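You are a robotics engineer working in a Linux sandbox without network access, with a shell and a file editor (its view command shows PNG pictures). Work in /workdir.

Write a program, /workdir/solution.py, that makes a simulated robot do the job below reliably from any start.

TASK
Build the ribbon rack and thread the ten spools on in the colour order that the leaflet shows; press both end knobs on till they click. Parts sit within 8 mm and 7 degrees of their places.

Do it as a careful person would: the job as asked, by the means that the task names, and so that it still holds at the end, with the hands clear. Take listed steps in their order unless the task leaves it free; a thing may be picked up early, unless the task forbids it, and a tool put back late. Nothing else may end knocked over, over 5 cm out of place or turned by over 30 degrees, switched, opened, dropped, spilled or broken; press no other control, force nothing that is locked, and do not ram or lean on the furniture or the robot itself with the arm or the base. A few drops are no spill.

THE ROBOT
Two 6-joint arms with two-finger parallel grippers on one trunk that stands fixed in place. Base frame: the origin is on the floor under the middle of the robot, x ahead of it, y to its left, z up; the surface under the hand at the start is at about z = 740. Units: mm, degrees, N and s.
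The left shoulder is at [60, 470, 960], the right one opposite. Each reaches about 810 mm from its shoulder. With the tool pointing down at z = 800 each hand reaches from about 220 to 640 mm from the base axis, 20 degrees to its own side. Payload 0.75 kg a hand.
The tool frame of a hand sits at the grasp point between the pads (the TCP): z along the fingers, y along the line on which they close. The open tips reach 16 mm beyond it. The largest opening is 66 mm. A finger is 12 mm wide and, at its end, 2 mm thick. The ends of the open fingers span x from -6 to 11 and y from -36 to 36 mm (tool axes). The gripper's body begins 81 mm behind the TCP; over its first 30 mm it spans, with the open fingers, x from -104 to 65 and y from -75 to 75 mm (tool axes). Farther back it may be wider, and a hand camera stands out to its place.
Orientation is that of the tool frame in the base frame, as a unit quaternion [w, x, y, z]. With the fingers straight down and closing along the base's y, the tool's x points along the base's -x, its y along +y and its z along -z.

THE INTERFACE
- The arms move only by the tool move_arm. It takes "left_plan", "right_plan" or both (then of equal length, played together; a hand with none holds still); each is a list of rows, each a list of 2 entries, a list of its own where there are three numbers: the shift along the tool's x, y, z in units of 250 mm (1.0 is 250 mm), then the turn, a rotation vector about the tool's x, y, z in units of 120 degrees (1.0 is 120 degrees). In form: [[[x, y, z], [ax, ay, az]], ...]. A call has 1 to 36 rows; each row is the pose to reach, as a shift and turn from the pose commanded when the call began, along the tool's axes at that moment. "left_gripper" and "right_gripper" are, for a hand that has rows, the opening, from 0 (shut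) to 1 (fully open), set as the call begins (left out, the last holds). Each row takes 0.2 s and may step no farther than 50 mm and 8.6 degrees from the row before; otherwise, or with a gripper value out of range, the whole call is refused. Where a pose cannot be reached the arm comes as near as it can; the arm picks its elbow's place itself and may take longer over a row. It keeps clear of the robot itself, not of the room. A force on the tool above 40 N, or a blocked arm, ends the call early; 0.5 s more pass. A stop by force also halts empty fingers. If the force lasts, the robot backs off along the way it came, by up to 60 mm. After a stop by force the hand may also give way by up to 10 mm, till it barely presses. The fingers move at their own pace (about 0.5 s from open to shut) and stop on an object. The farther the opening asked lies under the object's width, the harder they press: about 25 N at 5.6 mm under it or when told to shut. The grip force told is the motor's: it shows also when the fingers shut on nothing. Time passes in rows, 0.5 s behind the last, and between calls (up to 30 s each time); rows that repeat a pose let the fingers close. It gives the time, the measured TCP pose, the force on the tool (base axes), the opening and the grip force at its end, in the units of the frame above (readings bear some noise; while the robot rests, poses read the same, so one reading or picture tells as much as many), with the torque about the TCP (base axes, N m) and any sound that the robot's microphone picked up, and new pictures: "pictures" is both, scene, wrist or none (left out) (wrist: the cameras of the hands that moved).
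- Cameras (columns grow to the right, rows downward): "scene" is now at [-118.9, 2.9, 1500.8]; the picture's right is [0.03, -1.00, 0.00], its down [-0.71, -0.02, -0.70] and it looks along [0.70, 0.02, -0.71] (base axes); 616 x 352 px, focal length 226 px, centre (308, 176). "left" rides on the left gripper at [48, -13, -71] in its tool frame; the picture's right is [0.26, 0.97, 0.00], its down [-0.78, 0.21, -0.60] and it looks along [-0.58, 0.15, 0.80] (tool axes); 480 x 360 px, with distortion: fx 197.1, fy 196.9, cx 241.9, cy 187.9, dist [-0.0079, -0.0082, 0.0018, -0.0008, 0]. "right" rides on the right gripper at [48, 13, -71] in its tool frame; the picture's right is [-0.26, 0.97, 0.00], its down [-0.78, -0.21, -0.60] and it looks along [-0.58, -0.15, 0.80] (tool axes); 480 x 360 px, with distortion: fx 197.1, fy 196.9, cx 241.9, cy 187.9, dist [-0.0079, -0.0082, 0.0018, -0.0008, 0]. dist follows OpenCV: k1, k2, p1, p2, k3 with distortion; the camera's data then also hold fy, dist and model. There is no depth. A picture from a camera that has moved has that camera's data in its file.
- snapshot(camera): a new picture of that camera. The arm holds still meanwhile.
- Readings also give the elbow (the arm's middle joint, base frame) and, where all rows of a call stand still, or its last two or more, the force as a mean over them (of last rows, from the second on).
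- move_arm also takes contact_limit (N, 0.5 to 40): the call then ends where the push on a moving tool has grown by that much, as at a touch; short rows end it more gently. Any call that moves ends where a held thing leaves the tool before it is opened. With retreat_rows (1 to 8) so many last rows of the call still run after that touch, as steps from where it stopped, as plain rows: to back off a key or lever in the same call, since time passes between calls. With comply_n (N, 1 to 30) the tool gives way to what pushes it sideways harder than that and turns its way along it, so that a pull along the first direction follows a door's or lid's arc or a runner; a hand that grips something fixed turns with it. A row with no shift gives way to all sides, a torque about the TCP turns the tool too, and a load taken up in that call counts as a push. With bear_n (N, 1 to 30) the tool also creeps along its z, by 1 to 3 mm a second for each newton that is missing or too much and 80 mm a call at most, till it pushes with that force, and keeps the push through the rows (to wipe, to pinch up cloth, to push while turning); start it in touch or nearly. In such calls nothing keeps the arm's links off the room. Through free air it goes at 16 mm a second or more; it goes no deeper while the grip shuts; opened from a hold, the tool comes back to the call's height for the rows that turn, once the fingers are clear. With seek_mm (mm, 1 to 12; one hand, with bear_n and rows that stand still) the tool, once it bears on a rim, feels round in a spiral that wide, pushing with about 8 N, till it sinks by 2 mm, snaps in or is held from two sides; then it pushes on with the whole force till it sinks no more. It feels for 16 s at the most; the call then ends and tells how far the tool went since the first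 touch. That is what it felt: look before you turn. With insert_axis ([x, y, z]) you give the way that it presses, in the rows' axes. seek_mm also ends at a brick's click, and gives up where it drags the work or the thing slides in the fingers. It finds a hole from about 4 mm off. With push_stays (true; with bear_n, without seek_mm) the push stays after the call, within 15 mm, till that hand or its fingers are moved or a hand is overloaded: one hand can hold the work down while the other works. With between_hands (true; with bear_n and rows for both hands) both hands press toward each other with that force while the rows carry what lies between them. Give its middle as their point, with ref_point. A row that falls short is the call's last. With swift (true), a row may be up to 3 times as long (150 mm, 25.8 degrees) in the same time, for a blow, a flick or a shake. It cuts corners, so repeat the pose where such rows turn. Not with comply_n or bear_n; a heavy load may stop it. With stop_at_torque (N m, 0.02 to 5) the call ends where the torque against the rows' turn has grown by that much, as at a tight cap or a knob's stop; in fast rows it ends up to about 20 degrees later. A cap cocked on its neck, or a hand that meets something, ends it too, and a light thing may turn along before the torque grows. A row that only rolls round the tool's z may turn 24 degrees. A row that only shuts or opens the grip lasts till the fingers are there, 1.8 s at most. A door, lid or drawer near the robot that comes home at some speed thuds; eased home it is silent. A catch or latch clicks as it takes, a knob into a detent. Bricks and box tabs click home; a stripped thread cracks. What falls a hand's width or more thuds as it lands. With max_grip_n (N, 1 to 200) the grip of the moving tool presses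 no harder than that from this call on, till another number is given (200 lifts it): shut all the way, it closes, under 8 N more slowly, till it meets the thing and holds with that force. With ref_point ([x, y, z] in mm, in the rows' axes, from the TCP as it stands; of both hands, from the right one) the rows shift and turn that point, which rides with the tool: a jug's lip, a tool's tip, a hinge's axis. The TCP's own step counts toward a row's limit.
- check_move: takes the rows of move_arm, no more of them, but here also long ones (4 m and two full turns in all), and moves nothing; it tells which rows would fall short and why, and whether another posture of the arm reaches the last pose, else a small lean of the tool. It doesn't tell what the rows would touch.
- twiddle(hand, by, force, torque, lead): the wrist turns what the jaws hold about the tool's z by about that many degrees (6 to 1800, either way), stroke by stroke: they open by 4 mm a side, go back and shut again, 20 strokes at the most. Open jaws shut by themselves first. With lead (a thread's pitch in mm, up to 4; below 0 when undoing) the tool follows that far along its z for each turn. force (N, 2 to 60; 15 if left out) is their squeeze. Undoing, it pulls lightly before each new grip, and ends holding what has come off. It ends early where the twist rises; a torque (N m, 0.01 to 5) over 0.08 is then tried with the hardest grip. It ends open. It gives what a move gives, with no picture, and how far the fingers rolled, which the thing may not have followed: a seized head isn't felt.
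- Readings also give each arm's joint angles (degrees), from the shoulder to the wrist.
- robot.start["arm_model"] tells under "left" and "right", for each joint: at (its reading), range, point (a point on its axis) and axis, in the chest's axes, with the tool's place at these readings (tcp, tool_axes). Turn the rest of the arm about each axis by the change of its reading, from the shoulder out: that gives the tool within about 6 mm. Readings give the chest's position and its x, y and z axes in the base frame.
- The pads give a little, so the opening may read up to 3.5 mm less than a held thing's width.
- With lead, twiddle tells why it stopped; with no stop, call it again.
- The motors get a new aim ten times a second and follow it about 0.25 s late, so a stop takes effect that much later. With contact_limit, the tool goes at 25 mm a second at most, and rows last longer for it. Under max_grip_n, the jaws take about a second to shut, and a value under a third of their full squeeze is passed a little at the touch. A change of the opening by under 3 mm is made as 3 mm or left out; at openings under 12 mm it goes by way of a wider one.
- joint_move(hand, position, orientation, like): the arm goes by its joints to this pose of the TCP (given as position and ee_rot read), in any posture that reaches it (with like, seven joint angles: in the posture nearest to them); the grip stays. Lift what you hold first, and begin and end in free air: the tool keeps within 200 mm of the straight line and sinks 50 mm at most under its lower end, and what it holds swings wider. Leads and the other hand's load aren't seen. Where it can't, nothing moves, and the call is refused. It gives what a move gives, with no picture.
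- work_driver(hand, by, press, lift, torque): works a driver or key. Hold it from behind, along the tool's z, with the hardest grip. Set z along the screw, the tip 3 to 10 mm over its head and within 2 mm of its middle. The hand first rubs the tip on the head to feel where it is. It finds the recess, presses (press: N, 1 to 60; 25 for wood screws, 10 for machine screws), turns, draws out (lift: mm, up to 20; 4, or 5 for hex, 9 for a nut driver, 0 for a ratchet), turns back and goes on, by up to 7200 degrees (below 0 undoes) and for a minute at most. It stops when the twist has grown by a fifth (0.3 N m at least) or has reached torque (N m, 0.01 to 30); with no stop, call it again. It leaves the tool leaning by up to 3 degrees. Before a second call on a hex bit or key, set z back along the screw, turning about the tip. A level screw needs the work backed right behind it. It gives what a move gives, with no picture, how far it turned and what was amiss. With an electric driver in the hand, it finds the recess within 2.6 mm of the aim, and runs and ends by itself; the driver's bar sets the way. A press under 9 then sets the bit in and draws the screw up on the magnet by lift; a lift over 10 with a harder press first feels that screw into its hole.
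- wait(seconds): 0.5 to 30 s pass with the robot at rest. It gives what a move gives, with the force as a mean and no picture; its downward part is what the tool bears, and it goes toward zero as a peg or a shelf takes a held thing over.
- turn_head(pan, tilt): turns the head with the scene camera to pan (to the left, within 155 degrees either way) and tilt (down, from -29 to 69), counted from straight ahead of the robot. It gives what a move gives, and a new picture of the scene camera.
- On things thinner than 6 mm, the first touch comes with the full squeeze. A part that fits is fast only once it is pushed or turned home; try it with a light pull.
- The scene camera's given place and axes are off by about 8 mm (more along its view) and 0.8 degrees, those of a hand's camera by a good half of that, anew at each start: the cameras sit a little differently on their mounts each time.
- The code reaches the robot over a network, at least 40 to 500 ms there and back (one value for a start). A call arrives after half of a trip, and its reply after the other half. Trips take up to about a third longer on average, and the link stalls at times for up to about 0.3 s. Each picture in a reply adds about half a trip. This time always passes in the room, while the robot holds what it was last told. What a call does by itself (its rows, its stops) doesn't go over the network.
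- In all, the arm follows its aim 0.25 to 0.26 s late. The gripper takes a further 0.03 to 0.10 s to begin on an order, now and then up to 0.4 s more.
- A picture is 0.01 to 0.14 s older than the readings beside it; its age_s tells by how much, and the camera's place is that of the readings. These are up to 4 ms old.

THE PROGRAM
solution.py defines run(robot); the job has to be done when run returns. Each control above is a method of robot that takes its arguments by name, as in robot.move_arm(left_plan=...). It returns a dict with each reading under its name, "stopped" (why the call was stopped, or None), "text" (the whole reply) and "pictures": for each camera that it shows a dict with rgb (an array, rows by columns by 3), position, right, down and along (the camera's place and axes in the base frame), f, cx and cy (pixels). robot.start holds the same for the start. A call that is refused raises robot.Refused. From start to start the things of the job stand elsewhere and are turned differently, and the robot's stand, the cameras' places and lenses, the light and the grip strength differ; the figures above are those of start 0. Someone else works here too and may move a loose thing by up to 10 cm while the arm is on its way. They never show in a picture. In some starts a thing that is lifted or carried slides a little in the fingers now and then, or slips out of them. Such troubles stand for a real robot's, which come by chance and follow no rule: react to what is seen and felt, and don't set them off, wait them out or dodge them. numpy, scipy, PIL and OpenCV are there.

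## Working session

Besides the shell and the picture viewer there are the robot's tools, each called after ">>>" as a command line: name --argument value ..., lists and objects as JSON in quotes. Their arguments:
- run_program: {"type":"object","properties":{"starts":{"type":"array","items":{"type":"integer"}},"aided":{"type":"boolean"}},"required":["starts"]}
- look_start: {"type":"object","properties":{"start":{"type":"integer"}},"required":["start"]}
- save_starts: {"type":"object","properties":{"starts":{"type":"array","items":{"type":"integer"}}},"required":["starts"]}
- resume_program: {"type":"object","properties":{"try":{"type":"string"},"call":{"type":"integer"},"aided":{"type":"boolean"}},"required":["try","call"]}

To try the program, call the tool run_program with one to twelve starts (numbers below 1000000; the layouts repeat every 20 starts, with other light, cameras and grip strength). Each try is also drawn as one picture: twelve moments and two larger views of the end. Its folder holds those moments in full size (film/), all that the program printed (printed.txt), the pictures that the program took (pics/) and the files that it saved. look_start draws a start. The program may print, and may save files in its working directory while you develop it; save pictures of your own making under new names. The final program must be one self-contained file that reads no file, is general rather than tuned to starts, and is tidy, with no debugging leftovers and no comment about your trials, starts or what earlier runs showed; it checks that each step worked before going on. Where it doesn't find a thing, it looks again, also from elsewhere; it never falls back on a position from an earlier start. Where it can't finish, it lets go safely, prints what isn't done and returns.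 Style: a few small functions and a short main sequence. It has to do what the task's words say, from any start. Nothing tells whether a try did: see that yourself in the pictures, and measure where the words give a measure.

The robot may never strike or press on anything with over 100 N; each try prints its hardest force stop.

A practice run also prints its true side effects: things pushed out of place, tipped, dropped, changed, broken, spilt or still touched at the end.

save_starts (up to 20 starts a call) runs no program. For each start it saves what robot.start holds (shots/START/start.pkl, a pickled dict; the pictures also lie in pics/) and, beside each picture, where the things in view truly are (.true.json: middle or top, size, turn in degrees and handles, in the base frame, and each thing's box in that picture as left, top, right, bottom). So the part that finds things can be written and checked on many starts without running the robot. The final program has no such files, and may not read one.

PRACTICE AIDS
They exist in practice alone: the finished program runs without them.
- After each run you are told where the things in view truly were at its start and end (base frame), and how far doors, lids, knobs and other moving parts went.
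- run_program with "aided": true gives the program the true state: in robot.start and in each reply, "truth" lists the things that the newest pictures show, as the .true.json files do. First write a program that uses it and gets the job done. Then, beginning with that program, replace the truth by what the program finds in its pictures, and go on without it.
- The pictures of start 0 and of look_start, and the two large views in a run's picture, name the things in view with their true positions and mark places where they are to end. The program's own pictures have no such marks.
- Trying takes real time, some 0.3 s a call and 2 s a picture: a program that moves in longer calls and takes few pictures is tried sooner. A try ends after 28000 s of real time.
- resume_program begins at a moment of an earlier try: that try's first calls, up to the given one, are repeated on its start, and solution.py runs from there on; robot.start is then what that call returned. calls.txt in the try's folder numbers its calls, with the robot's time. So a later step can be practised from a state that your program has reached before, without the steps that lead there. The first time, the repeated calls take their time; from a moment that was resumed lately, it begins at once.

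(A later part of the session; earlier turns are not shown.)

View /workdir/view/a.png

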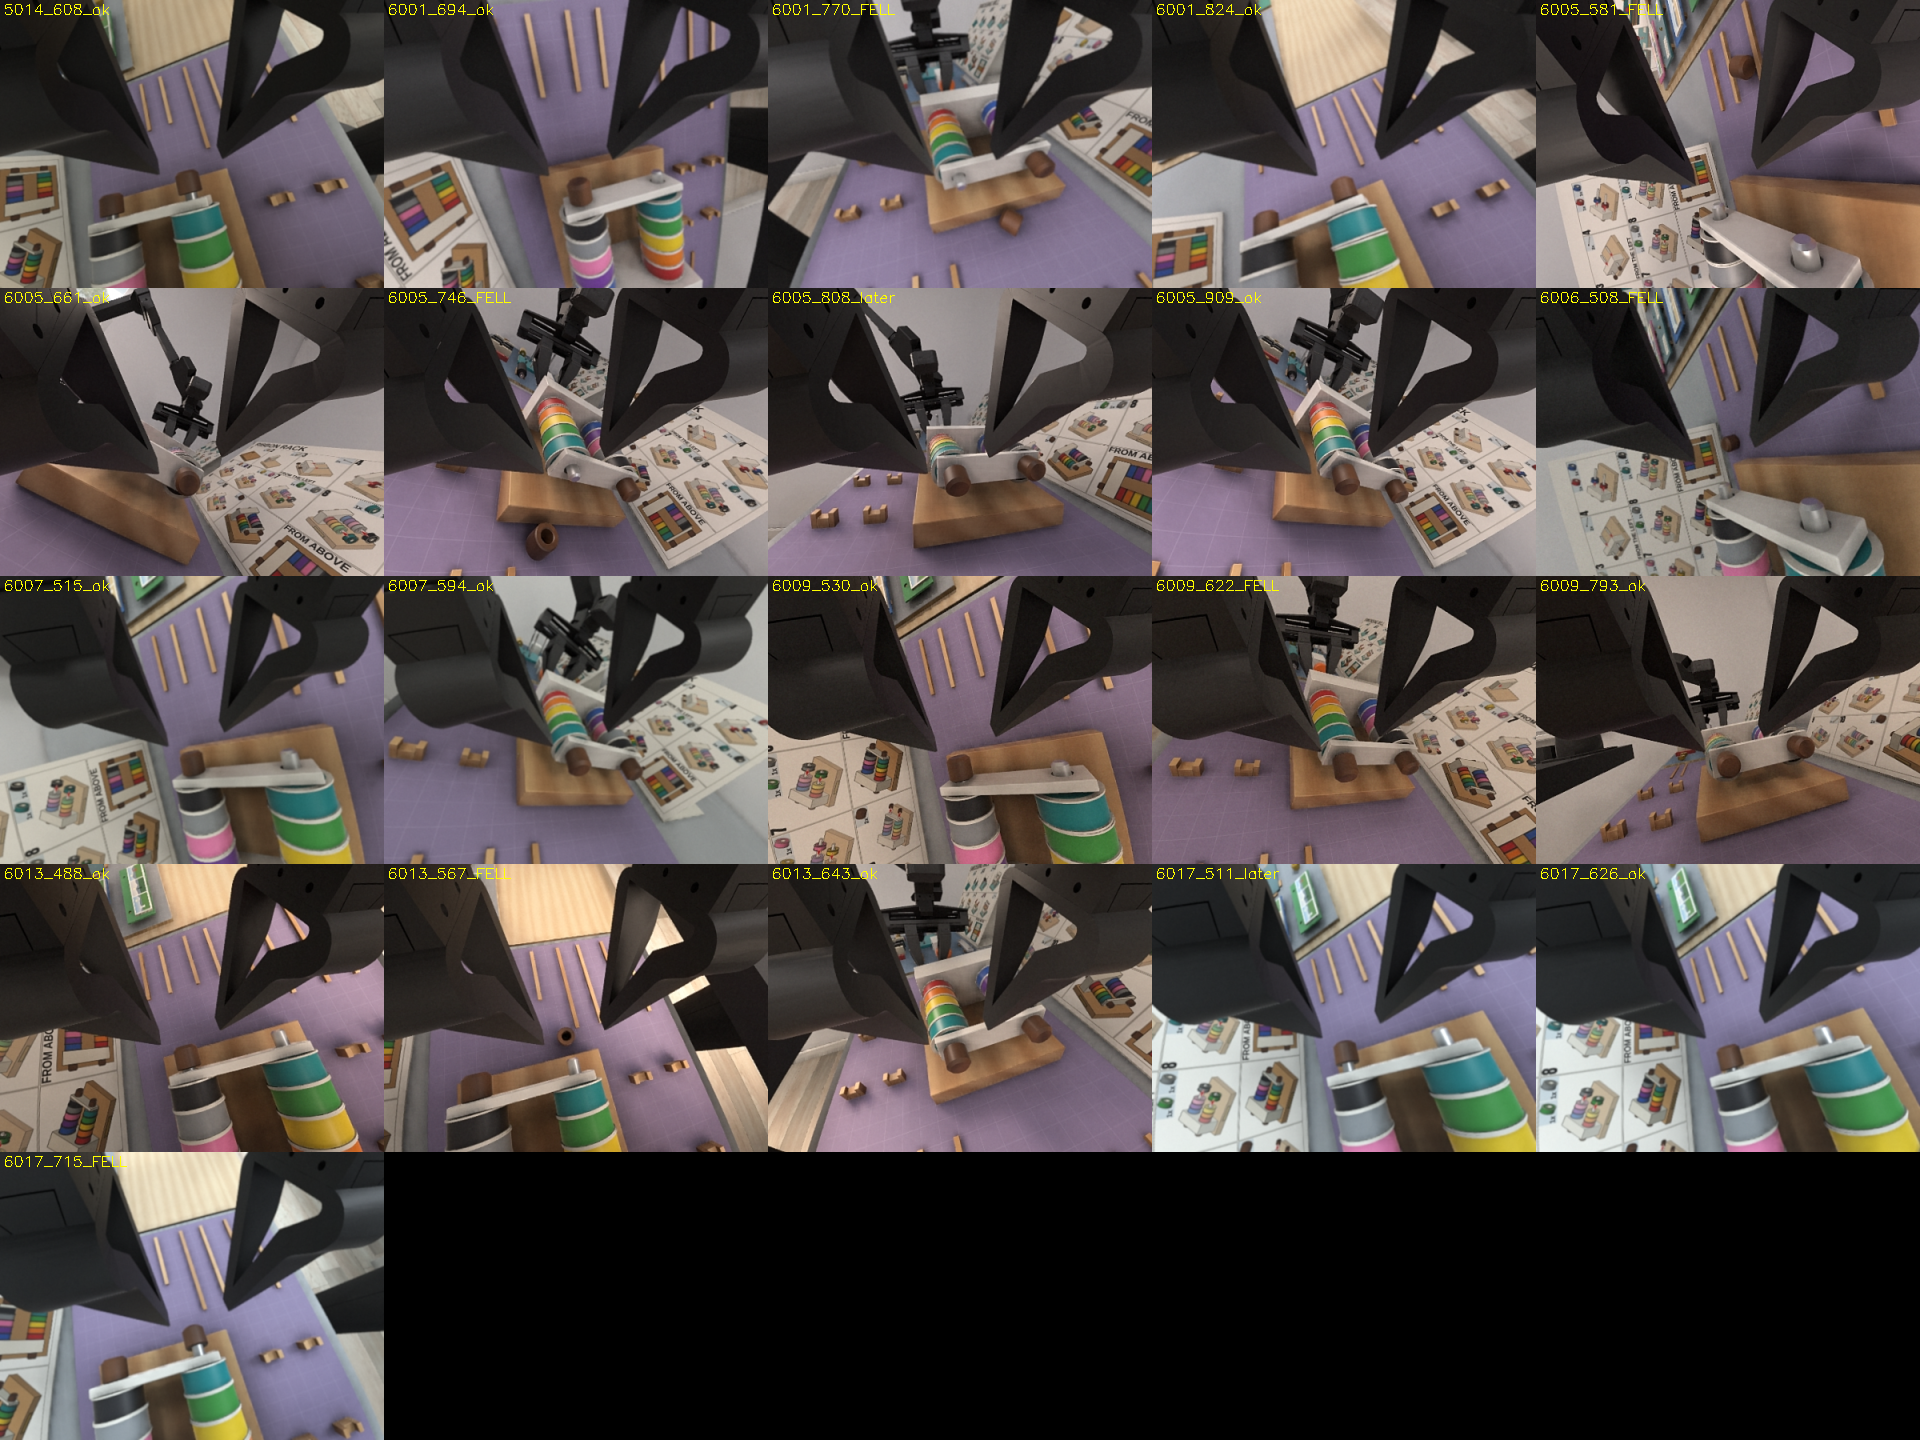

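```bash
cd /workdir/runs; for d in 055_start50* 050_start*; do echo "=== $d"; grep -E "##### fit_knob|together|squeeze|lead_in|choose|hand over|held \[" $d/log.txt | awk '/fit_knob/{f=1} f' | awk '/held \[/{h=$0; next} /lead_in/{print h} {print}' | grep -v choose | cut -c1-130; done | head -n 230; sed -n '/^def press_on/,$p' ../src_050/h_fitting.py
```

```text
=== 055_start5008
##### fit_knob far rod time 946.9
== hand over far knob
    held [ 0.2  0.1 11.4] [-55.01   0.17  15.99] base [-0.8  0.1  0.3] upr [0.  1.6]
  [469-477] lead_in ('right', np.True_, array([5.5, 0.9, 0.2]))
  [480] together F [-2.5  0.4 -1.7] at [ 0.5  0.3 -0.4] F [ 9.  10.4 -1. ] at [-0.6  3.   0.3]
  [481] together F [-0.2  0.3 -0.4] at [ 0.8  0.  -0.2] F [11.5 12.2  0.5] at [-0.3  3.7 -0.2]
  [482] together F [-1.2 -0.4 -0.8] at [ 1.2 -0.4 -0.4] F [ 9.2  8.6 -0.1] at [-2.4  9.1  1.6]
  [483] together F [-0.1 -1.1  1. ] at [ 0.7 -0.7 -0.4] F [8.4 7.  0.7] at [-1.9  9.2  1.6]
  [484] together F [0.1 0.5 1.4] at [ 1.  -1.3 -0.3] F [6.8 8.2 0.1] at [-1.6 10.3  1.7]
  [479-484] squeeze True
##### fit_knob near rod time 1130.4
== hand over near knob
    held [ 0.3  0.1 12.3] [-55.12  -0.06  15.7 ] base [ 0.6 -0.3 -0.4] upr [0.  1.7]
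  [521-529] lead_in ('right', np.True_, array([5.5, 0.7, 0.6]))
  [532] together F [-2.7  0.3 -1.1] at [ 0.2  0.3 -0.2] F [ 9.7 10.9  0.5] at [-1.5  2.9 -0. ]
  [533] together F [ 2.5 -0.3 -0.3] at [ 0.2  0.  -0.2] F [10.  13.4 -0.4] at [-0.4  3.8 -0.4]
  [534] together F [ 3.5 -2.1 -0.8] at [ 0.4 -0.6 -0.2] F [ 8.2 12.9  0.1] at [-2.6  8.3  0.5]
  [531-534] squeeze True
=== 055_start5010
##### fit_knob far rod time 896.1
== hand over far knob
    held [ 0.4 -0.  11.6] [-55.29   0.06  15.01] base [ 0.4 -0.5 -0.2] upr [-0.   0.7]
  [496-505] lead_in ('right', np.True_, array([5.8, 2.5, 1. ]))
  [509] together F [ 1.8 -0.2  2.8] at [ 0.3 -0.1 -0.5] F [5.5 6.8 0.4] at [-1.6  3.7 -0.7]
  [510] together F [ 6.1 -0.8  3.3] at [ 0.4 -0.1 -0.6] F [-3.2 -2.3 -0.2] at [-1.5  3.5  0.1]
  [511] together F [ 2.8 -1.   0.7] at [ 0.3  0.  -0.7] F [ 6.1  6.9 -1.1] at [-0.8  4.7  0.7]
  [512] together F [ 2.9 -0.9 -1.1] at [ 0.4  0.  -0.9] F [ 6.4  6.1 -0.6] at [-2.   8.6  2.3]
  [513] together F [ 5.7 -2.1 -0.3] at [ 0.5 -0.6 -0.9] F [ 4.   3.6 -0.1] at [-3.1  9.3  2.9]
  [514] together F [ 3.6 -2.1 -1. ] at [ 0.5 -0.8 -1.2] F [ 5.2  5.3 -0.1] at [-3.  10.5  1.7]
  [508-514] squeeze True
##### fit_knob near rod time 1124.8
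== hand over near knob
    held [-0.4 -0.2 11. ] [-55.18   0.17  15.41] base [ 0.7 -0.  -0.6] upr [-0.   1.6]
  [564-572] lead_in ('right', np.True_, array([5.8, 0.7, 0.4]))
  [575] together F [ 0.1 -1.2 -0.3] at [ 0.  -0.3 -0.6] F [ 7.8  9.3 -0.3] at [-1.8  4.7  1.1]
  [574-575] squeeze True
=== 055_start5011
##### fit_knob far rod time 921.3
== hand over far knob
    held [ 0.8  0.2 12.3] [-55.29  -0.34  14.96] base [ 0.  -0.1 -0. ] upr [-0.1  1.6]
  [468-476] lead_in ('right', np.True_, array([5.3, 0.7, 0.2]))
  [479] together F [-4.3  0.9 -0.7] at [ 0.2 -0.3 -0.1] F [ 9.2 12.3  0.7] at [-0.6  4.   0.8]
  [478-479] squeeze True
##### fit_knob near rod time 1068.5
== hand over near knob
    held [ 0.4  0.1 11.5] [-55.07   0.06  15.87] base [ 0.4  0.4 -0.4] upr [-0.   1.7]
  [522-530] lead_in ('right', np.True_, array([6.7, 0.4, 0.4]))
  [534] together F [ 5.3 -1.7 -0.6] at [ 0.9  0.1 -0.2] F [ 7.5 13.4  0.9] at [-0.6  2.8 -0.6]
  [533-534] squeeze True
=== 055_start5014
##### fit_knob far rod time 983.9
== hand over far knob
    held [ 0.7  0.  15.3] [55.29  0.4  15.07] base [-0.3 -0.1  0.2] upr [0.2 1. ]
  [492-501] lead_in ('right', np.True_, array([8.6, 2.3, 1.2]))
  [505] together F [-0.7  0.4 -0.6] at [ 0.3  0.3 -0.2] F [ 3.5  3.4 -0.9] at [-1.3  3.9  0.9]
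  [506] together F [-0.3  0.3  0. ] at [ 0.4  0.2 -0.2] F [ 6.2  6.5 -0.9] at [-1.4  3.3 -0. ]
  [507] together F [-13.1   4.4   0.5] at [ 0.4  0.2 -0.5] F [-2.8 -2.8 -0.2] at [-1.7  5.4  0.7]
  [508] together F [-6.   2.7 -0.1] at [ 0.3 -0.1 -0.8] F [-6.1 -5.7  0.2] at [-0.7  8.4  2.3]
  [504-508] squeeze True
##### fit_knob near rod time 1156.2
== hand over near knob
    held [ 0.2  0.  13.9] [55.18  0.46 15.36] base [-0.4 -0.5  0.1] upr [0.1 1.5]
  [559-572] lead_in ('right', False, array([11.6,  3.2,  0.7]))
    held [ 0.3  0.1 13.2] [55.41  0.52 14.67] base [-0.3 -0.6  0. ] upr [0.1 1.4]
  [585-594] lead_in ('right', np.True_, array([8. , 0.9, 0.5]))
  [598] together F [ 0.8 -0.8 -2.7] at [-0.1  0.2 -0.4] F [-0.4 -1.5  0. ] at [-1.3  3.2  1.7]
  [599] together F [ 6.  -2.7  0.9] at [ 0.1  0.1 -0.3] F [11.1 11.1  0.6] at [-0.1  3.8 -0.2]
  [600] together F [-1.3  1.   1.5] at [ 0.1  0.1 -0.2] F [-1.5 -3.   0. ] at [-0.4  5.2  0.1]
  [601] together F [-1.5  1.5  1.3] at [ 0.2  0.1 -0.5] F [-3.  -3.1  0.1] at [-0.3  7.1  1. ]
  [602] together F [-1.6  0.9  0.7] at [ 0.3 -0.  -0.7] F [1.9 0.9 0.6] at [-1.   9.7  2.2]
  [603] together F [-1.9  0.7  1.1] at [ 0.5 -0.3 -1.1] F [-2.9 -3.4  0.2] at [-1.1  9.9  2. ]
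  [597-603] squeeze True
  [627] together F [-8.4  3.7 -1.2] at [-0.   0.3  0. ] F [-2.2 -1.  -0.6] at [0.2 0.3 0.2]
  [628] together F [ 0.9 -0.1 -0.1] at [ 0.1  0.3 -0.1] F [ 6.2  4.6 -2.6] at [ 1.3  0.1 -0. ]
  [629] together F [-1.8  0.   1.7] at [ 0.2  0.2 -0.2] F [-2.4 -2.1  0.3] at [0.6 1.5 0.3]
  [626-629] squeeze True
=== 055_start5016
##### fit_knob far rod time 1095.1
== hand over far knob
    held [ 2.8 -0.3 14.9] [55.35 -0.11 14.84] base [-0.9 -0.4  0.7] upr [0.  0.8]
  [526-541] lead_in ('right', np.True_, array([6.7, 2.3, 6. ]))
  [545] together F [ 4.6 -0.4  0.3] at [ 0.6 -0.1 -0.3] F [13.8 13.7  0. ] at [-2.1  0.8 -3. ]
  [546] together F [ 5.6 -2.6  0.2] at [ 0.6 -0.4 -0.4] F [17.4 20.2  0.5] at [-1.9  4.8 -2.1]
  [544-546] squeeze True
##### fit_knob near rod time 1278.0
== hand over near knob
    held [-0.5 -0.1 12.7] [-55.18   0.34  15.47] base [-0.1  0.7 -0.1] upr [0.  1.8]
  [589-597] lead_in ('right', np.True_, array([6.3, 0.5, 0.4]))
  [601] together F [-3.3  1.  -1.3] at [-0.1 -0.2  0. ] F [14.2 15.9 -0.9] at [-0.6  2.5 -0.6]
  [602] together F [ 4.7 -0.5  1.4] at [ 0.3 -0.4 -0.1] F [12.8 15.7 -0.5] at [-0.8  2.7 -0.4]
  [603] together F [ 7.5 -2.4 -0.3] at [ 0.1 -0.5 -0.2] F [ 2.   4.5 -2.1] at [-0.3  6.1  0.8]
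  [600-603] squeeze True
=== 050_start4000
##### fit_knob far rod time 890.5
== hand over far knob
    held [ 0.3  0.1 12. ] [-55.29  -0.11  15.07] base [-0.1  0.   0.5] upr [-0.   1.5]
  [478-487] lead_in ('right', np.True_, array([8.2, 1.3, 0.6]))
  [491] together F [ 5.4 -1.7 -1.2] at [ 0.6 -0.2 -0.1] F [12.7 14.  -0.6] at [-1.8  1.1 -0.1]
  [492] together F [ 5.4 -3.3 -2. ] at [ 0.9 -0.2  0.1] F [6.3 9.2 0.8] at [-1.7  7.   0.7]
  [490-492] squeeze True
##### fit_knob near rod time 1046.0
== hand over near knob
    held [ 1.9  0.1 10.8] [-55.29   0.23  15.07] base [-0.7 -0.1  0.2] upr [0.  1.5]
  [530-538] lead_in ('right', np.True_, array([5.3, 0.9, 0.1]))
  [541] together F [ 6.6 -3.4 -1.4] at [-0.   0.1 -0.2] F [ 3.   3.3 -0.5] at [-1.3  2.1  0.1]
  [542] together F [ 6.3 -4.5 -4.8] at [-0.3  0.2 -0.3] F [1.9 4.7 0.1] at [-1.1  3.5  0.9]
  [543] together F [ 1.3 -1.   0.9] at [-0.  -0.3 -0.5] F [ 6.   8.9 -1.3] at [-1.2  5.1  0.8]
  [540-543] squeeze True
=== 050_start4001
##### fit_knob far rod time 967.1
    held [ 2.3  0.1 15.6] [49.51 -0.   28.88] base [ 0.5 -0.2  0.3] upr [0.1 1.2]
  [472-483] lead_in ('right', np.True_, array([4.8, 1.9, 0.7]))
  [486] together F [ 1.2 -1.4 -1.5] at [ 0.4  0.2 -0.3] F [7.7 4.2 0.7] at [-0.8  2.8  0.6]
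  [487] together F [ 7.7 -3.6  1.9] at [ 0.9 -0.2 -0.8] F [12.6  7.8  1. ] at [-1.4  3.9  0.6]
  [488] together F [-1.9  0.5  0.5] at [ 0.8 -0.3 -0.7] F [11.1  6.5  0.5] at [-3.  11.2  0.9]
  [485-488] squeeze True
##### fit_knob near rod time 1079.0
== hand over near knob
    held [ 1.   0.1 11.7] [-55.24   0.06  15.3 ] base [-0.1  0.1 -0. ] upr [0.1 1.6]
  [524-532] lead_in ('right', np.True_, array([8. , 0.9, 0. ]))
  [536] together F [ 0.5  0.  -0.9] at [ 0.2 -0.1 -0.5] F [5.3 4.8 0.1] at [ 0.1  1.6 -0.6]
  [537] together F [-0.1 -0.3 -0.2] at [ 0.2 -0.3 -0.3] F [12.1 12.   0.9] at [-2.   7.3 -0.4]
  [535-537] squeeze True
=== 050_start4002
##### fit_knob far rod time 1037.9
== hand over far knob
    held [ 0.4  0.1 12.6] [-55.47   0.23  14.32] base [ 0.9 -0.6  0. ] upr [-0.   1.3]
  [493-501] lead_in ('right', np.True_, array([5.4, 0.8, 0.1]))
  [504] together F [ 7.9 -2.3 -0.3] at [ 0.2 -0.2 -0.3] F [ 8.7 15.4  0.5] at [-1.1  3.6  0.7]
  [505] together F [ 9.3 -2.1  0.1] at [ 0.3 -0.3 -0.3] F [10.6 16.9  1.1] at [-0.6  3.8  0.2]
  [506] together F [ 6.2 -1.9  1.3] at [ 0.3 -0.5 -0.5] F [ -7.9 -11.6  -0.4] at [-0.8  5.4  1.8]
  [503-506] squeeze True
##### fit_knob near rod time 1253.2
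== hand over near knob
    held [-1.2  0.  11.1] [55.12  0.23 15.59] base [-0.1 -0.5 -0.2] upr [-0.1  1.3]
  [557-565] lead_in ('right', np.True_, array([6. , 1.9, 0.5]))
  [568] together F [0.7 0.  0.1] at [ 0.3 -0.4  0.2] F [12.5 19.3 -1.4] at [-0.5  4.2 -2.1]
  [567-568] squeeze True
=== 050_start4003
##### fit_knob far rod time 988.9
== hand over far knob
    held [ 0.4  0.  11.3] [-55.07  -0.17  15.93] base [ 0.3 -0.2  0. ] upr [0.1 1.5]
  [536-544] lead_in ('right', np.True_, array([6.4, 1. , 0.6]))
  [547] together F [10.1 -5.1 -1.5] at [ 0.6 -0.2 -0.4] F [5.9 6.2 0.1] at [-0.7  4.   0.6]
  [548] together F [11.6 -4.1  0.6] at [ 0.5 -0.4 -0.2] F [11.3 11.   0.5] at [-0.4  7.7 -0.2]
  [549] together F [ 4.4 -1.5  1. ] at [ 0.7 -0.8 -0.2] F [9.6 7.8 1.3] at [-0.4  8.9 -0.3]
  [550] together F [ 1.9 -2.  -0.3] at [ 0.8 -1.6 -0.5] F [-3.8 -1.9  0.4] at [-0.8  9.9  0.6]
  [546-550] squeeze True
##### fit_knob near rod time 1164.8
== hand over near knob
    held [-0.1 -0.  11.2] [-55.01  -0.17  16.1 ] base [-0.3 -0.   0.1] upr [0.1 1.6]
  [602-610] lead_in ('right', np.True_, array([5.1, 0.8, 0.3]))
  [613] together F [-2.8  3.3  1.5] at [ 0.2 -0.  -0.1] F [ 3.8  4.3 -0.2] at [-1.2  2.8  0.5]
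  [614] together F [-0.7  0.7 -0.5] at [ 0.1 -0.3 -0.2] F [10.6 11.   0.4] at [-0.8  5.2  0.7]
  [615] together F [ 4.2 -2.7  0.1] at [ 0.2 -1.  -0.1] F [10.1 10.5  0.9] at [-1.3  5.2  0.3]
  [616] together F [ 1.9 -1.  -0.1] at [-0.1 -2.7 -0.1] F [-6.3 -4.9 -0.6] at [-1.3 11.3  3.4]
  [612-616] squeeze True
=== 050_start4005
##### fit_knob far rod time 930.0
== hand over far knob
    held [ 3.4 -0.  13.7] [47.73  0.74 31.69] base [-0.5 -0.5 -0. ] upr [-0.  1.]
  [464-472] lead_in ('right', np.True_, array([6.1, 3. , 0.5]))
  [475] together F [-3.1  0.1 -3.3] at [ 0.5 -1.1 -0.1] F [11.5 11.3 -7.8] at [-2.5  3.5  1.2]
  [474-475] squeeze True
##### fit_knob near rod time 1091.1
== hand over near knob
    held [ 0.7 -0.1 11.3] [-55.07  -0.34  15.81] base [ 0.8 -0.4 -0.6] upr [-0.1  1.5]
  [513-521] lead_in ('right', np.True_, array([6.4, 0.7, 0.3]))
  [525] together F [ 5.9 -1.1 -0.5] at [ 0.1 -0.  -0.7] F [ 4.7  6.7 -1.9] at [-1.   1.9  0.3]
  [526] together F [-0.5 -0.1 -1.1] at [ 0.2 -0.2  0. ] F [ 0.7  0.  -2.9] at [-1.6  4.2  0.1]
  [524-526] squeeze True
=== 050_start4007
##### fit_knob far rod time 972.6
== hand over far knob
    held [-0.7  0.3 11.5] [50.08  0.34 27.85] base [-0.4 -0.9  0.3] upr [-0.1  1.3]
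  [480-490] lead_in ('right', np.True_, array([7.4, 1.4, 0.7]))
  [494] together F [7.2 0.4 0.9] at [ 0.3 -0.1 -0.1] F [-0.9 -1.3  0.4] at [ 0.1  1.4 -0.4]
  [495] together F [ 8.6 -0.5  0.8] at [ 0.6 -0.8 -0.4] F [14.  20.  -0.7] at [-3.2  6.2  0.8]
  [493-495] squeeze True
##### fit_knob near rod time 1144.2
== hand over near knob
    held [ 0.8  0.1 11.1] [-55.24  -0.06  15.24] base [ 0.4 -0.5 -0.2] upr [-0.1  1.6]
  [537-545] lead_in ('right', np.True_, array([6.6, 1.2, 0.4]))
  [548] together F [1.9 0.4 0.5] at [-0.2 -0.4 -0.2] F [ 9.3 16.7 -2.8] at [-0.7  3.6  0.6]
  [549] together F [ 0.9 -0.7 -0.2] at [-0.2 -0.5 -0.1] F [11.5 21.6 -2.4] at [-1.3  5.6  1.6]
  [547-549] squeeze True
=== 050_start4012
##### fit_knob far rod time 1153.8
== hand over far knob
    held [-0.4 -0.  11.2] [-55.01   0.06  15.99] base [ 0.8  0.1 -0. ] upr [0.1 1.2]
  [500-508] lead_in ('right', np.True_, array([3.4, 1.2, 0.3]))
  [511] together F [-4.3  1.8  0. ] at [ 0.1 -0.  -0.1] F [12.3 10.4 -0.9] at [ 0.5  1.7 -1.3]
  [510-511] squeeze True
##### fit_knob near rod time 1342.1
== hand over near knob
    held [ 0.5  0.  10.7] [-55.18  -0.17  15.41] base [ 0.9  0.2 -0.4] upr [0.2 1.6]
  [553-567] lead_in ('right', np.True_, array([7.5, 0.8, 0.5]))
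  [571] together F [3.5 0.  0.6] at [ 0.3 -0.1 -0.2] F [-1.9 -0.2  0.2] at [-0.4  1.2  0.3]
  [572] together F [ 4.9 -1.2 -0.6] at [ 0.5 -0.4 -0.8] F [-2.7 -2.1  0. ] at [-1.2  3.3  0.9]
  [573] together F [-1.9  0.4  0. ] at [ 0.3 -0.4 -0.6] F [10.3  8.3  1.8] at [0.2 7.3 0.9]
  [570-573] squeeze True
=== 050_start4015
##### fit_knob far rod time 1006.6
== hand over far knob
    held [ 2.6  0.  13.6] [48.65  0.52 30.25] base [-0.4 -0.3 -0.1] upr [0.1 1.8]
  [479-487] lead_in ('right', np.True_, array([5.3, 0.8, 0.5]))
  [490] together F [ 1.6 -1.  -0.5] at [ 0.4 -0.1 -0.2] F [10.7 15.  -0.3] at [-0.6  3.3  0.3]
  [491] together F [ 1.  -0.4  0.6] at [ 0.5 -0.3 -0.2] F [12.4 16.3  0. ] at [-0.8  4.2  0.3]
  [492] together F [ 2.   0.  -0.8] at [ 0.4 -4.  -0.2] F [2.1 3.1 0.9] at [-1.2  6.   2.1]
  [493] together F [ 2.2 -0.8 -1.8] at [ 0.4 -4.4 -0.2] F [-4.9 -8.6 -0.2] at [-1.9  7.8  3.1]
  [489-493] squeeze True
##### fit_knob near rod time 1175.7
== hand over near knob
    held [ 0.4  0.1 12.4] [-55.35  -0.34  14.78] base [ 0.   0.  -0.3] upr [0.1 1.7]
  [533-541] lead_in ('right', np.True_, array([5.9, 0.7, 0.1]))
  [544] together F [-0.2 -0.9  1.1] at [ 0.2 -0.4 -0.1] F [1.7 4.1 0.1] at [-0.9  1.  -0.4]
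  [545] together F [ 4.5 -1.3 -1.5] at [ 0.1 -1.  -0.1] F [ 5.8 10.7 -0.4] at [-1.4  4.6  1.5]
  [543-545] squeeze True
=== 050_start4017
##### fit_knob far rod time 955.5
== hand over far knob
    held [-0.  -0.2 11.8] [-55.35   0.23  14.9 ] base [ 1.4 -0.7  0. ] upr [0.1 1.5]
  [530-538] lead_in ('right', np.True_, array([6. , 0.6, 0.4]))
  [541] together F [-3.   1.6 -1.9] at [ 0.3 -0.1 -0.4] F [ 2.4  2.3 -2.6] at [-1.1  3.8  1.7]
  [540-541] squeeze True
##### fit_knob near rod time 1118.5
== hand over near knob
    held [ 1.9 -0.2 11.1] [-55.29   0.11  15.07] base [ 0.  -0.1 -0.3] upr [0.1 1.7]
  [583-591] lead_in ('right', np.True_, array([7.1, 1. , 0.2]))
def press_on(bench, rod):
    """One hand backs the rod while the other leads the knob on. Then both press, and the knob is held
    until it has clicked. It is led a little high, since a rod's tip gives way upward only."""
    depth = KNOB_BORE + 1
    seat = Seat(rod.knob, rod, (0, depth - KNOB_HALF - ROD_LENGTH, .7), Y, KNOB_HALF, depth, 3.5)
    for _ in range(3):
        arm = bring(bench, rod.knob, seat.goals(4))
        with backed(bench, rod):
            arm.clicked = False
            if lead_in(bench, arm, seat) and borne(arm, 1.5):
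                insert(bench, arm, seat, 4)
                squeeze(bench, rod)
            if arm.clicked:
                deposit(bench, arm, seat, 0)
                return let_go(bench, arm)
            bench.belief.loosen(rod.knob, SLIP / 2, axes=arm.tool.pose)
            back_out(bench, arm, seat)
        witness(bench, arm)
    raise Failure(f"the {rod.knob.name} does not click on")


def fit_knob(bench, rod):
    if rod.knob.parent is not rod:
        push_home(bench, rod)
        press_on(bench, rod)
    bench.confirm(rod.knob)
```

```bash
cd /workdir/runs; for s in 5008 5010 5014; do echo "== $s"; cat 051_start$s/printed.txt; done; for s in 5016 6005 6001; do echo "=== $s"; awk '/##### fit_upright/{f=1} /##### fit_rod/{f=0} f' 055_start$s/log.txt | grep -v "^   \[" | cut -c1-190 | head -n 75; done
```

```text
== 5008
Trouble: the far knob is not where it should be.
Trouble: the arm was stopped on its way.
Trouble: the arm was stopped on its way.
Trouble: the fingers missed the far knob.
Trouble: the far knob does not click on.
Trouble: the far knob does not click on.
The rack is built.
== 5010
Trouble: the far knob does not click on.
Trouble: the far knob does not click on.
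The rack is built.
== 5014
Trouble: the upright jams in the slot.
Trouble: the near knob does not click on.
Trouble: the near knob does not click on.
The rack is built.
=== 5016
##### fit_upright time 110.9
== pick upright
  choose 0.1s left tool z [-0. -0. -1.] x [-1.  0.  0.] at [-0.  0. 74.]
[19] left camera 0.4s kit:193/0.80/0.75 upright:83/0.99/0.85
  [19-19] confirm ('upright', True, array([ 5.21, 92.73,  0.37, -0.09,  0.03, -0.02]))
[20] left camera 0.5s kit:173/0.90/0.73 upright:75/0.96/0.91
  [19-23] shut_on ('left', 'upright', 41.9, array([-0., -0., -1.]))
[24] left camera 0.7s kit:4/1.00/-1.00? upright:59/0.69/0.38
    held [-0.5 -0.3 73.6] [-0.11 57.3   0.4 ] base [-0.  -0.2 -0. ] upr [-0.3 -0.2]
[25] left camera 0.3s kit:111/0.85/0.85 upright:59/0.85/0.91
    held [-0.6 -0.6 73.7] [-0.17 57.3   0.52] base [-0.  -0.2 -0. ] upr [-0.6 -0.3]
== witness
[26] right camera 0.4s kit:129/0.96/0.88 upright:184/0.90/0.84
    held [-0.9  0.7 73.3] [-0.29 57.3  -0.34] base [-0.  -0.2 -0. ] upr [ 0.7 -0.5]
  advance to 13: at 10.7 [-1.   1.7] tilt [0.2 0.2 0.2] F [10.3 -8.1 -4.7] 
[28] left camera 0.3s kit:111/0.85/0.84 upright:60/0.80/0.91
    held [-1.1  0.7 73.7] [-0.23 57.3  -0.34] base [-0.  -0.2 -0. ] upr [ 0.7 -0.4]
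  advance to 8: at 5.3 [-1.2  1. ] tilt [0.1 0.3 0. ] F [-0.9  1.8 -1.4] 
[29] left camera 0.3s kit:130/0.89/0.84 upright:59/0.85/0.91
    held [-1.7  0.6 73.5] [-0.23 57.3  -0.34] base [-0.  -0.2 -0. ] upr [ 0.6 -0.4]
  advance to 5: at 3.3 [-0.9  1.2] tilt [0.2 0.3 0.1] F [-10.6   8.7  -2.5] 
  advance to 2: at 2.0 [-0.8 -0.1] tilt [-0.   0.2  0.1] F [ 0.6 -0.6 -0.1] 
  advance to -1: at 0.6 [-1.2  0.3] tilt [-0.   0.2 -0.1] F [2.5 0.4 4.8] 
  advance to -4: at 0.6 [-1.   0.4] tilt [ 0.1  0.1 -0.1] F [-3.4  3.4  6.5] BLOCKED
== feel
  advance to -5: at -3.1 [2.3 1.2] tilt [-0.  -0.3 -0.1] F [ 1.5 -1.2  2.1] 
  [33-34] feel [ 0.   0.7 -0. ]
  advance to -6: at -3.4 [2.5 1.3] tilt [-0.  -0.3 -0.1] F [ 6.  -2.5  4.5] 
  advance to -9: at -4.6 [3.8 1.1] tilt [-0.2 -0.7 -0.1] F [ 5.5 -1.5  3.8] BLOCKED
== feel
  advance to -11: at -4.9 [4.2 1. ] tilt [-0.2 -0.8 -0.1] F [2.3 0.7 4.2] BLOCKED
  advance to -11: at -5.9 [4.6 1. ] tilt [-0.2 -0.8 -0.1] F [1.6 3.2 4.5] BLOCKED
  advance to -11: at -6.7 [5.1 0.7] tilt [-0.4 -0.7 -0.2] F [3.2 0.  4.4] 
  advance to -11: at -7.4 [5.8 0.5] tilt [-0.5 -0.9 -0.1] F [10.8 -3.7  3.8] 
  advance to -11: at -7.8 [6.5 0.5] tilt [-0.6 -1.1 -0. ] F [ 9.3 -4.5  2.5] 
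  advance to -11: at -7.9 [6.2 0.7] tilt [-0.5 -1.   0. ] F [0.6 2.2 0.5] 
  advance to -11: at -7.9 [5.5 0.7] tilt [-0.2 -0.4  0. ] F [-1.8  4.   0.3] 
  [36-43] feel [ 1.78  0.66 -0.  ]
  advance to -12: at -8.1 [5.7 0.9] tilt [-0.2 -0.4  0. ] F [ 8.  -3.5  5.9] 
[45] left camera 0.8s kit:109/0.85/0.81 upright:58/0.86/0.91
    held [ 5.3  0.7 73.7] [-0.11 57.3  -0.57] base [ 0.  -0.5 -0.1] upr [0.7 0.1]
  [27-45] lead_in ('left', np.True_, array([12.3,  1.7,  5.1]))
  [45-64] feed 12: left 12.4
  advance to 25: at 21.4 [-0.4  1.6] tilt [ 0.5  0.1 -0.1] F [ 1.2 -2.  -9.9] 
[66] left camera 1.0s kit:27/1.00/0.35? upright:99/0.42/0.87
    held [ 5.8  0.6 72.8] [ 0.17 57.3  -0.57] base [-0.5 -0.5  0.2] upr [ 0.6 -0.3]
!! [66] FAILURE in fit_upright: the upright jams in the slot @ ['fit_upright', 'withdraw']
== recover False
== look over
[70] right camera 0.7s kit:645/0.89/0.84 upright:0/0.00/-1.00?
    held [ 5.8  0.6 72.8] [ 0.17 57.3  -0.57] base [-1.   0.2  0.3] upr [ 0.6 -0.3]
[71] right camera 0.6s kit:826/0.81/0.76 upright:35/0.77/0.92
    held [ 5.7  0.7 72.8] [ 0.17 57.3  -0.63] base [-1.   0.2  0.3] upr [ 0.7 -0.4]
## checkpoint step071 call 71
##### fit_upright time 217.4
[73] left camera 0.7s kit:56/1.00/0.30? upright:96/0.48/0.81
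    held [ 6.5  0.8 73. ] [ 0.11 57.3  -0.69] base [-1.   0.2  0.3] upr [ 0.8 -0.3]
== witness
[74] right camera 0.5s kit:388/0.82/0.82 upright:154/0.98/0.82
    held [14.9  1.7 69.8] [ 0.06 57.3  -1.32] base [-1.   0.1  0.3] upr [ 1.7 -0.4]
  advance to 13: at 10.1 [-2.8  1.5] tilt [0.3 0.5 0.1] F [-4.5  2.6 -1.1] 
[76] left camera 1.7s kit:62/1.00/0.84 upright:56/0.71/0.89
    held [14.6  1.7 70.4] [ 0.06 57.3  -1.2 ] base [-1.   0.1  0.3] upr [ 1.7 -0.3]
  advance to 8: at 7.7 [-1.2 -0.6] tilt [-0.2  0.2 -0. ] F [-9.2  6.8 -2.7] 
[77] left camera 0.8s kit:73/0.97/0.72 upright:58/0.88/0.90
    held [13.5  1.5 71.1] [ 0.23 57.3  -1.15] base [-1.   0.1  0.3] upr [ 1.5 -0.5]
  advance to 5: at 5.8 [ 1.5 -0.6] tilt [-0.1 -0.3 -0.3] F [0.4 0.8 0.6] 
  advance to 2: at 2.8 [-0.7  1. ] tilt [ 0.2 -0.1 -0.1] F [ 1.7  0.9 -0.2] 
  advance to -1: at -0.1 [-1.   0.5] tilt [ 0.2  0.1 -0. ] F [-6.7  6.1  0.9] 
  advance to -4: at -0.8 [-0.3  0.8] tilt [0.1 0.1 0.1] F [-9.4  8.5  3.4] 
  advance to -6: at -3.8 [3.1 1.1] tilt [-0.3 -0.4  0.4] F [-3.   2.7  2.2] 
  advance to -9: at -4.2 [3.9 1.4] tilt [-0.2 -0.4  0.3] F [-2.8  4.9  2.8] BLOCKED
== feel
  advance to -10: at -7.8 [4.2 1.5] tilt [-0.4 -0.6  0.1] F [-1.7  3.8  0.5] 
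  [83-84] feel [ 0.   0.7 -0. ]
=== 6005
##### fit_upright time 116.1
== pick upright
  choose 0.2s left tool z [-0.01  0.05 -1.  ] x [-1.    0.    0.01] at [-0.  0. 74.]
[19] left camera 0.6s kit:145/0.89/0.75 upright:86/0.95/0.78
  [19-19] confirm ('upright', True, array([ 4.28, 96.89,  0.33,  2.66,  0.54,  0.01]))
[20] left camera 1.0s kit:126/0.90/0.73 upright:75/0.80/0.81
  [19-24] shut_on ('left', 'upright', 42.1, array([-0.01,  0.05, -1.  ]))
[25] left camera 0.5s kit:58/0.86/0.65 upright:63/0.78/0.87
    held [-3.1 -0.3 72.5] [-0.34 57.3   1.26] base [-0.1 -0.2 -0.1] upr [-0.3 -0.5]
[26] left camera 0.2s kit:66/0.88/0.86 upright:63/0.83/0.91
    held [-2.9 -0.9 72.6] [-0.4 57.3  1.6] base [-0.1 -0.2 -0.1] upr [-0.9 -0.6]
== witness
[27] right camera 0.6s kit:115/0.87/0.83 upright:190/0.90/0.88
    held [-2.6 -1.1 72.5] [-0.52 57.3   1.72] base [-0.1 -0.2 -0.1] upr [-1.1 -0.7]
  advance to 13: at 8.4 [-3.   2.2] tilt [ 0.5  0.5 -0.1] F [-4.5  1.9 -2.1] 
[29] left camera 0.3s kit:62/0.84/0.86 upright:62/0.84/0.91
    held [-2.5 -1.3 72.2] [-0.4  57.24  1.83] base [-0.1 -0.2 -0.1] upr [-1.3 -0.6]
  advance to 8: at 7.7 [ 2.1 -0.2] tilt [-0.1 -0.4  0. ] F [-1.6  0.8 -0.1] 
[30] left camera 0.3s kit:57/0.79/0.84 base:27/0.00/0.85! upright:62/0.84/0.91
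    held [-2.7 -1.4 72.2] [-0.4  57.24  1.89] base [-0.1 -0.2 -0.1] upr [-1.4 -0.6]
  advance to 5: at 3.1 [-4.   2.7] tilt [0.4 0.6 0.1] F [1.4 1.  0.1] 
  advance to 2: at 1.1 [-1.6  1.3] tilt [ 0.1  0.1 -0. ] F [-9.5  4.8 -0.8] 
  advance to -1: at -0.5 [-0.2  0.5] tilt [ 0.1  0.1 -0. ] F [-13.    5.8   0.4] 
  advance to -4: at -0.8 [0.2 0.6] tilt [ 0.2  0.1 -0.1] F [0.7 0.2 6.5] 
  advance to -6: at -1.7 [1.1 0.1] tilt [ 0.  -0.1 -0.1] F [ 2.3 -1.8  7.8] BLOCKED
== feel
  advance to -8: at -2.9 [ 2.7 -0.4] tilt [-0.1 -0.6 -0.3] F [ 2.9 -0.8  3.1] BLOCKED
  advance to -8: at -4.6 [ 3.8 -0.6] tilt [-0.3 -0.7 -0.3] F [ 0.4 -0.2  4.9] 
  advance to -8: at -4.9 [ 3.9 -0.7] tilt [-0.3 -0.6 -0.3] F [-7.9  5.1  1.5] 
  advance to -8: at -4.9 [ 3.9 -0.6] tilt [-0.3 -0.6 -0.3] F [ 5.4 -1.2  5.2] 
  advance to -8: at -4.9 [ 1.  -0.7] tilt [-0.2 -0.4  0.1] F [14.8 -5.9 -5. ] 
  advance to -8: at -4.8 [ 0.3 -0.6] tilt [-0.2 -0.3 -0. ] F [ 4.4 -2.5  5.6] 
  advance to -8: at -6.5 [ 1.2 -0.3] tilt [ 0.   0.1 -0.1] F [-10.1   3.5  -0.5] 
  [35-42] feel [1.78 0.66 0.  ]
  advance to -9: at -6.9 [ 3.2 -0.8] tilt [-0.1 -0.2 -0.1] F [ 1.5 -1.2  3.3] 
  advance to -12: at -8.5 [ 5.  -1.1] tilt [-0.4 -0.6 -0.1] F [ 3.8 -2.1  4.5] 
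[45] left camera 0.9s kit:51/0.65/0.87 upright:65/0.69/0.90
    held [ 6.5 -1.2 73.3] [-0.69 57.3   1.55] base [-0.  -1.4 -0.1] upr [-1.2  1.2]
  [28-45] lead_in ('left', np.True_, array([10.6,  4.8,  7.9]))
  [45-63] feed 11: left 11.8
  advance to 25: at 20.8 [0.1 1.3] tilt [0.2 0.2 0.5] F [ 2.   0.  -8.9] 
[65] left camera 1.1s kit:59/0.75/0.67 upright:76/0.37/0.84?
    held [ 6.6 -1.2 73.3] [-0.69 57.3   1.55] base [-1.2 -0.2  1. ] upr [-1.2  1.2]
!! [65] FAILURE in fit_upright: the upright jams in the slot @ ['fit_upright', 'withdraw']
== recover False
== look over
[68] left camera 1.6s kit:447/0.67/0.61 upright:116/0.24/0.82! near:141/0.27/0.73! near:18/0.78/0.24!
    held [ 6.5 -1.3 72.9] [-0.69 57.3   1.55] base [-2.2  1.   1.1] upr [-1.3  1.2]
[69] left camera 1.3s kit:230/0.90/0.81 upright:70/0.67/0.79
    held [20.9 -1.4 66.6] [ 0.23 57.3   0.92] base [-2.7  1.6  1.1] upr [-1.4 -0.1]
## checkpoint step069 call 69
##### fit_upright time 215.9
[70] left camera 0.6s kit:76/0.87/0.86 upright:70/0.54/0.86
    held [20.7 -1.4 66.5] [ 0.29 57.3   0.86] base [-3.1  1.5  1.2] upr [-1.4 -0.3]
== witness
[71] right camera 0.6s kit:145/0.88/0.71 upright:201/0.75/0.76
    held [17.5 -0.8 67.4] [ 0.29 57.3   0.4 ] base [-3.8  1.3  1.4] upr [-0.8 -0.3]
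  advance to 13: at 13.7 [-0.   0.3] tilt [0.3 0.2 0. ] F [ 1.  -0.2  1. ] 
[73] left camera 0.3s kit:78/0.90/0.86 upright:83/0.94/0.91
    held [17.7 -0.7 67.8] [ 0.4  57.3   0.29] base [-3.9  1.2  1.5] upr [-0.7 -0.5]
  advance to 8: at 8.3 [0.6 0.3] tilt [ 0.1 -0.1 -0.2] F [-0.1 -0.1  1.9] 
[74] left camera 0.3s kit:75/0.88/0.86 upright:83/0.92/0.91
    held [17.8 -0.7 67.9] [ 0.4  57.3   0.29] base [-3.9  1.2  1.5] upr [-0.7 -0.5]
  advance to 5: at 4.4 [0.  0.5] tilt [0.1 0.1 0.3] F [ 0.  -0.4  0.4] 
  advance to 2: at 0.7 [-0.8  1. ] tilt [0.2 0.4 0.4] F [-1.1  0.6  0.7] 
  advance to -1: at 0.5 [ 0.4 -0.2] tilt [-0.2  0.2  0.4] F [ 0.  -0.6  0.4] 
  advance to -4: at -3.6 [-0.2 -0.5] tilt [-0.1 -0.   0.1] F [-0.8  0.3  0.3] 
  advance to -6: at -5.5 [ 0.4 -0.6] tilt [-0.1 -0.1 -0.1] F [-0.6 -0.7  2.1] 
  advance to -9: at -7.1 [ 0.2 -0.5] tilt [-0.1 -0.1 -0.2] F [0.  1.1 1.7] 
  advance to -12: at -9.7 [ 0.1 -0.5] tilt [-0.  -0.1 -0. ] F [-1.4  0.8  0.9] 
[82] left camera 0.3s kit:55/0.78/0.87 upright:82/0.93/0.91
    held [17.9 -0.7 67.9] [ 0.34 57.3   0.29] base [-3.8  0.6  1.4] upr [-0.7 -0.5]
  [72-82] lead_in ('left', np.True_, array([10.9,  0.2,  0.1]))
  [82-83] feed 11: left 0.7
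[87] left camera 0.3s kit:138/0.86/0.90 upright:122/0.98/0.91
=== 6001
##### fit_upright time 120.0
== pick upright
  choose 0.1s left tool z [ 0.12  0.13 -0.99] x [-0.65 -0.74 -0.17] at [-0.35  0.   73.97]
[19] left camera 0.2s kit:162/0.85/0.90 upright:87/1.00/0.63
  [19-19] confirm ('upright', True, array([ 46.33, 122.17,   0.09,  -0.11,  -0.01,  47.84]))
[20] left camera 0.3s kit:63/0.84/0.92 upright:76/0.99/0.94
  [19-28] shut_on ('left', 'upright', 41.8, array([ 0.12,  0.13, -0.98]))
[29] left camera 0.3s kit:42/1.00/0.95 upright:58/0.79/0.94
    held [12.9 -0.4 72.7] [ 0.06 57.3   0.23] base [ 0.1 -0.3 -0. ] upr [-0.4 -0. ]
[30] left camera 0.3s kit:95/0.95/0.82 upright:59/0.75/0.90
    held [12.6 -0.4 72.8] [ 0.   57.3   0.23] base [ 0.  -0.3 -0. ] upr [-0.4 -0. ]
== witness
[31] right camera 0.7s kit:262/0.87/0.83 upright:164/0.90/0.82
    held [12.3  0.8 72.9] [-0.23 57.3  -0.57] base [ 0.  -0.3 -0. ] upr [0.8 0.3]
  advance to 13: at 4.3 [-4.8  2.9] tilt [ 0.7  0.8 -0.5] F [ 13.6 -17.7  -6. ] 
[33] left camera 0.9s kit:107/0.84/0.77 upright:57/0.70/0.90
    held [12.   0.8 73.1] [-0.17 57.3  -0.52] base [ 0.  -0.3 -0. ] upr [0.8 0.2]
  advance to 8: at 10.9 [-0.6 -0.5] tilt [-0.  -0.2 -0.4] F [-3.3  4.  -7.4] 
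[34] left camera 0.3s kit:125/0.92/0.80 upright:57/0.79/0.90
    held [12.2  0.7 73.1] [-0.11 57.3  -0.46] base [ 0.  -0.3 -0. ] upr [0.7 0.1]
  advance to 5: at 1.3 [-2.4  0.9] tilt [0.2 0.4 0.3] F [ 0.2 -0.8  0.4] 
  advance to -1: at -0.8 [-2.   1.4] tilt [0.2 0.4 0.3] F [-7.2  9.2  1.3] 
  advance to -4: at -1.9 [-0.6  0.8] tilt [0.1 0.3 0.3] F [-2.1  1.4  2.9] 
  advance to -6: at -3.4 [0.4 0.7] tilt [-0.   0.1  0.3] F [-6.2  8.9  2.1] 
  advance to -9: at -5.1 [2.1 0.8] tilt [-0.1  0.   0.4] F [ 2.1 -0.8  4.4] BLOCKED
== feel
  advance to -11: at -6.5 [3.3 0.6] tilt [-0.2 -0.2  0.3] F [-0.3  1.9  3.7] BLOCKED
  advance to -11: at -7.5 [4.3 0.8] tilt [-0.2 -0.5  0.3] F [-3.8  6.8  2.9] 
  advance to -11: at -8.0 [4.8 0.5] tilt [-0.  -0.2  0.3] F [-12.6  15.6   1.2] 
  advance to -11: at -8.4 [4.5 0.5] tilt [-0.  -0.1  0.3] F [ 15.9 -15.1  -1.9] 
  [39-43] feel [-0.74 -1.07  0.  ]
  advance to -12: at -8.4 [4.4 0.8] tilt [-0.1 -0.3  0.3] F [ 15.  -14.7  -2.8] 
[45] left camera 0.9s kit:63/0.95/0.76 upright:58/0.88/0.89
    held [18.3  0.6 71.9] [-0.11 57.3  -0.46] base [-0. -0. -0.] upr [0.6 0.1]
  [32-45] lead_in ('left', np.True_, array([12.7,  1.8,  7.1]))
  [45-63] feed 13: left 12.6
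  advance to 25: at 21.4 [0.2 1.4] tilt [0.2 0.3 0.2] F [ 0.8 -2.2 -9.1] 
[65] left camera 0.6s kit:50/1.00/0.85 upright:55/0.78/0.62
    held [28.1  0.4 66.8] [-0.11 57.3  -0.34] base [-0.1 -0.1  0.1] upr [0.4 0.1]
!! [65] FAILURE in fit_upright: the upright jams in the slot @ ['fit_upright', 'withdraw']
== recover False
== look over
[69] right camera 0.6s kit:623/0.86/0.85 upright:0/0.00/-1.00?
    held [28.1  0.4 66.7] [-0.11 57.3  -0.34] base [-0.1 -0.  -0.1] upr [0.4 0.1]
[70] right camera 0.7s kit:861/0.81/0.78 upright:0/0.00/-1.00?
    held [28.1  0.4 66.7] [-0.11 57.3  -0.34] base [-0.3 -0.1 -0. ] upr [0.4 0.1]
## checkpoint step070 call 70
##### fit_upright time 230.8
[72] left camera 0.8s kit:74/0.99/0.83 upright:56/0.71/0.58
    held [28.6  0.3 66.5] [-0.11 57.3  -0.29] base [-0.3 -0.1 -0. ] upr [0.3 0. ]
== witness
[73] right camera 0.6s kit:402/0.91/0.81 upright:120/0.90/0.88
    held [28.6  0.8 65.2] [-0.17 57.3  -0.69] base [-0.2 -0.1  0. ] upr [ 0.8 -0. ]
  advance to 13: at 12.3 [1. 1.] tilt [0.  0.1 0.2] F [ 0.8 -1.9  1.4] 
[75] left camera 0.3s kit:64/1.00/0.79 upright:57/0.75/0.56
    held [28.3  0.8 66.4] [-0.11 57.3  -0.63] base [-0.2 -0.1  0. ] upr [ 0.8 -0. ]
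  advance to 8: at 5.9 [-0.  -0.2] tilt [-0.1  0.4  0.3] F [-8.4 13.3 -1.8] 
[76] left camera 0.2s kit:60/1.00/0.76 upright:56/0.73/0.54
    held [27.9  0.7 66.6] [-0.11 57.3  -0.57] base [-0.2 -0.1  0. ] upr [ 0.7 -0.1]
  advance to 5: at 5.0 [ 0.1 -0.4] tilt [-0.2  0.2  0.4] F [  9.1 -10.2  -4. ] 
  advance to 2: at 1.7 [-0.6  0.1] tilt [0.1 0.2 0.2] F [-1.4  0.2  0.1] 
  advance to -1: at 0.0 [-0.5 -0.4] tilt [-0.1  0.2  0.1] F [ 2.4 -1.3  0.6] 
  advance to -4: at -1.1 [ 0.3 -0.3] tilt [ 0.  -0.   0.1] F [0.5 1.7 2.7] 
  advance to -6: at -5.7 [0.8 0.8] tilt [ 0.2 -0.  -0. ] F [-0.3  1.9  0.6] 
  advance to -9: at -9.1 [0.8 0.8] tilt [ 0.2  0.1 -0. ] F [-0.2  1.2  1.7] 
  advance to -12: at -11.7 [0.9 0.8] tilt [0.2 0.1 0. ] F [0.1 0.  0.8] 
[84] left camera 0.8s kit:46/1.00/0.76 upright:54/0.74/0.52
    held [29.7  0.5 65.6] [-0.06 57.3  -0.52] base [-0.2  0.2  0.1] upr [ 0.5 -0.1]
  [74-84] lead_in ('left', np.True_, array([8.8, 1.1, 0.2]))
  [84-85] feed 9: left 2.0
[89] left camera 0.4s kit:248/0.89/0.82 upright:112/0.97/0.88
  [89-89] confirm ('upright', True, array([-0.15,  0.08,  7.16, -0.03, -0.25, -0.05]))
## checkpoint step089 call 89
```

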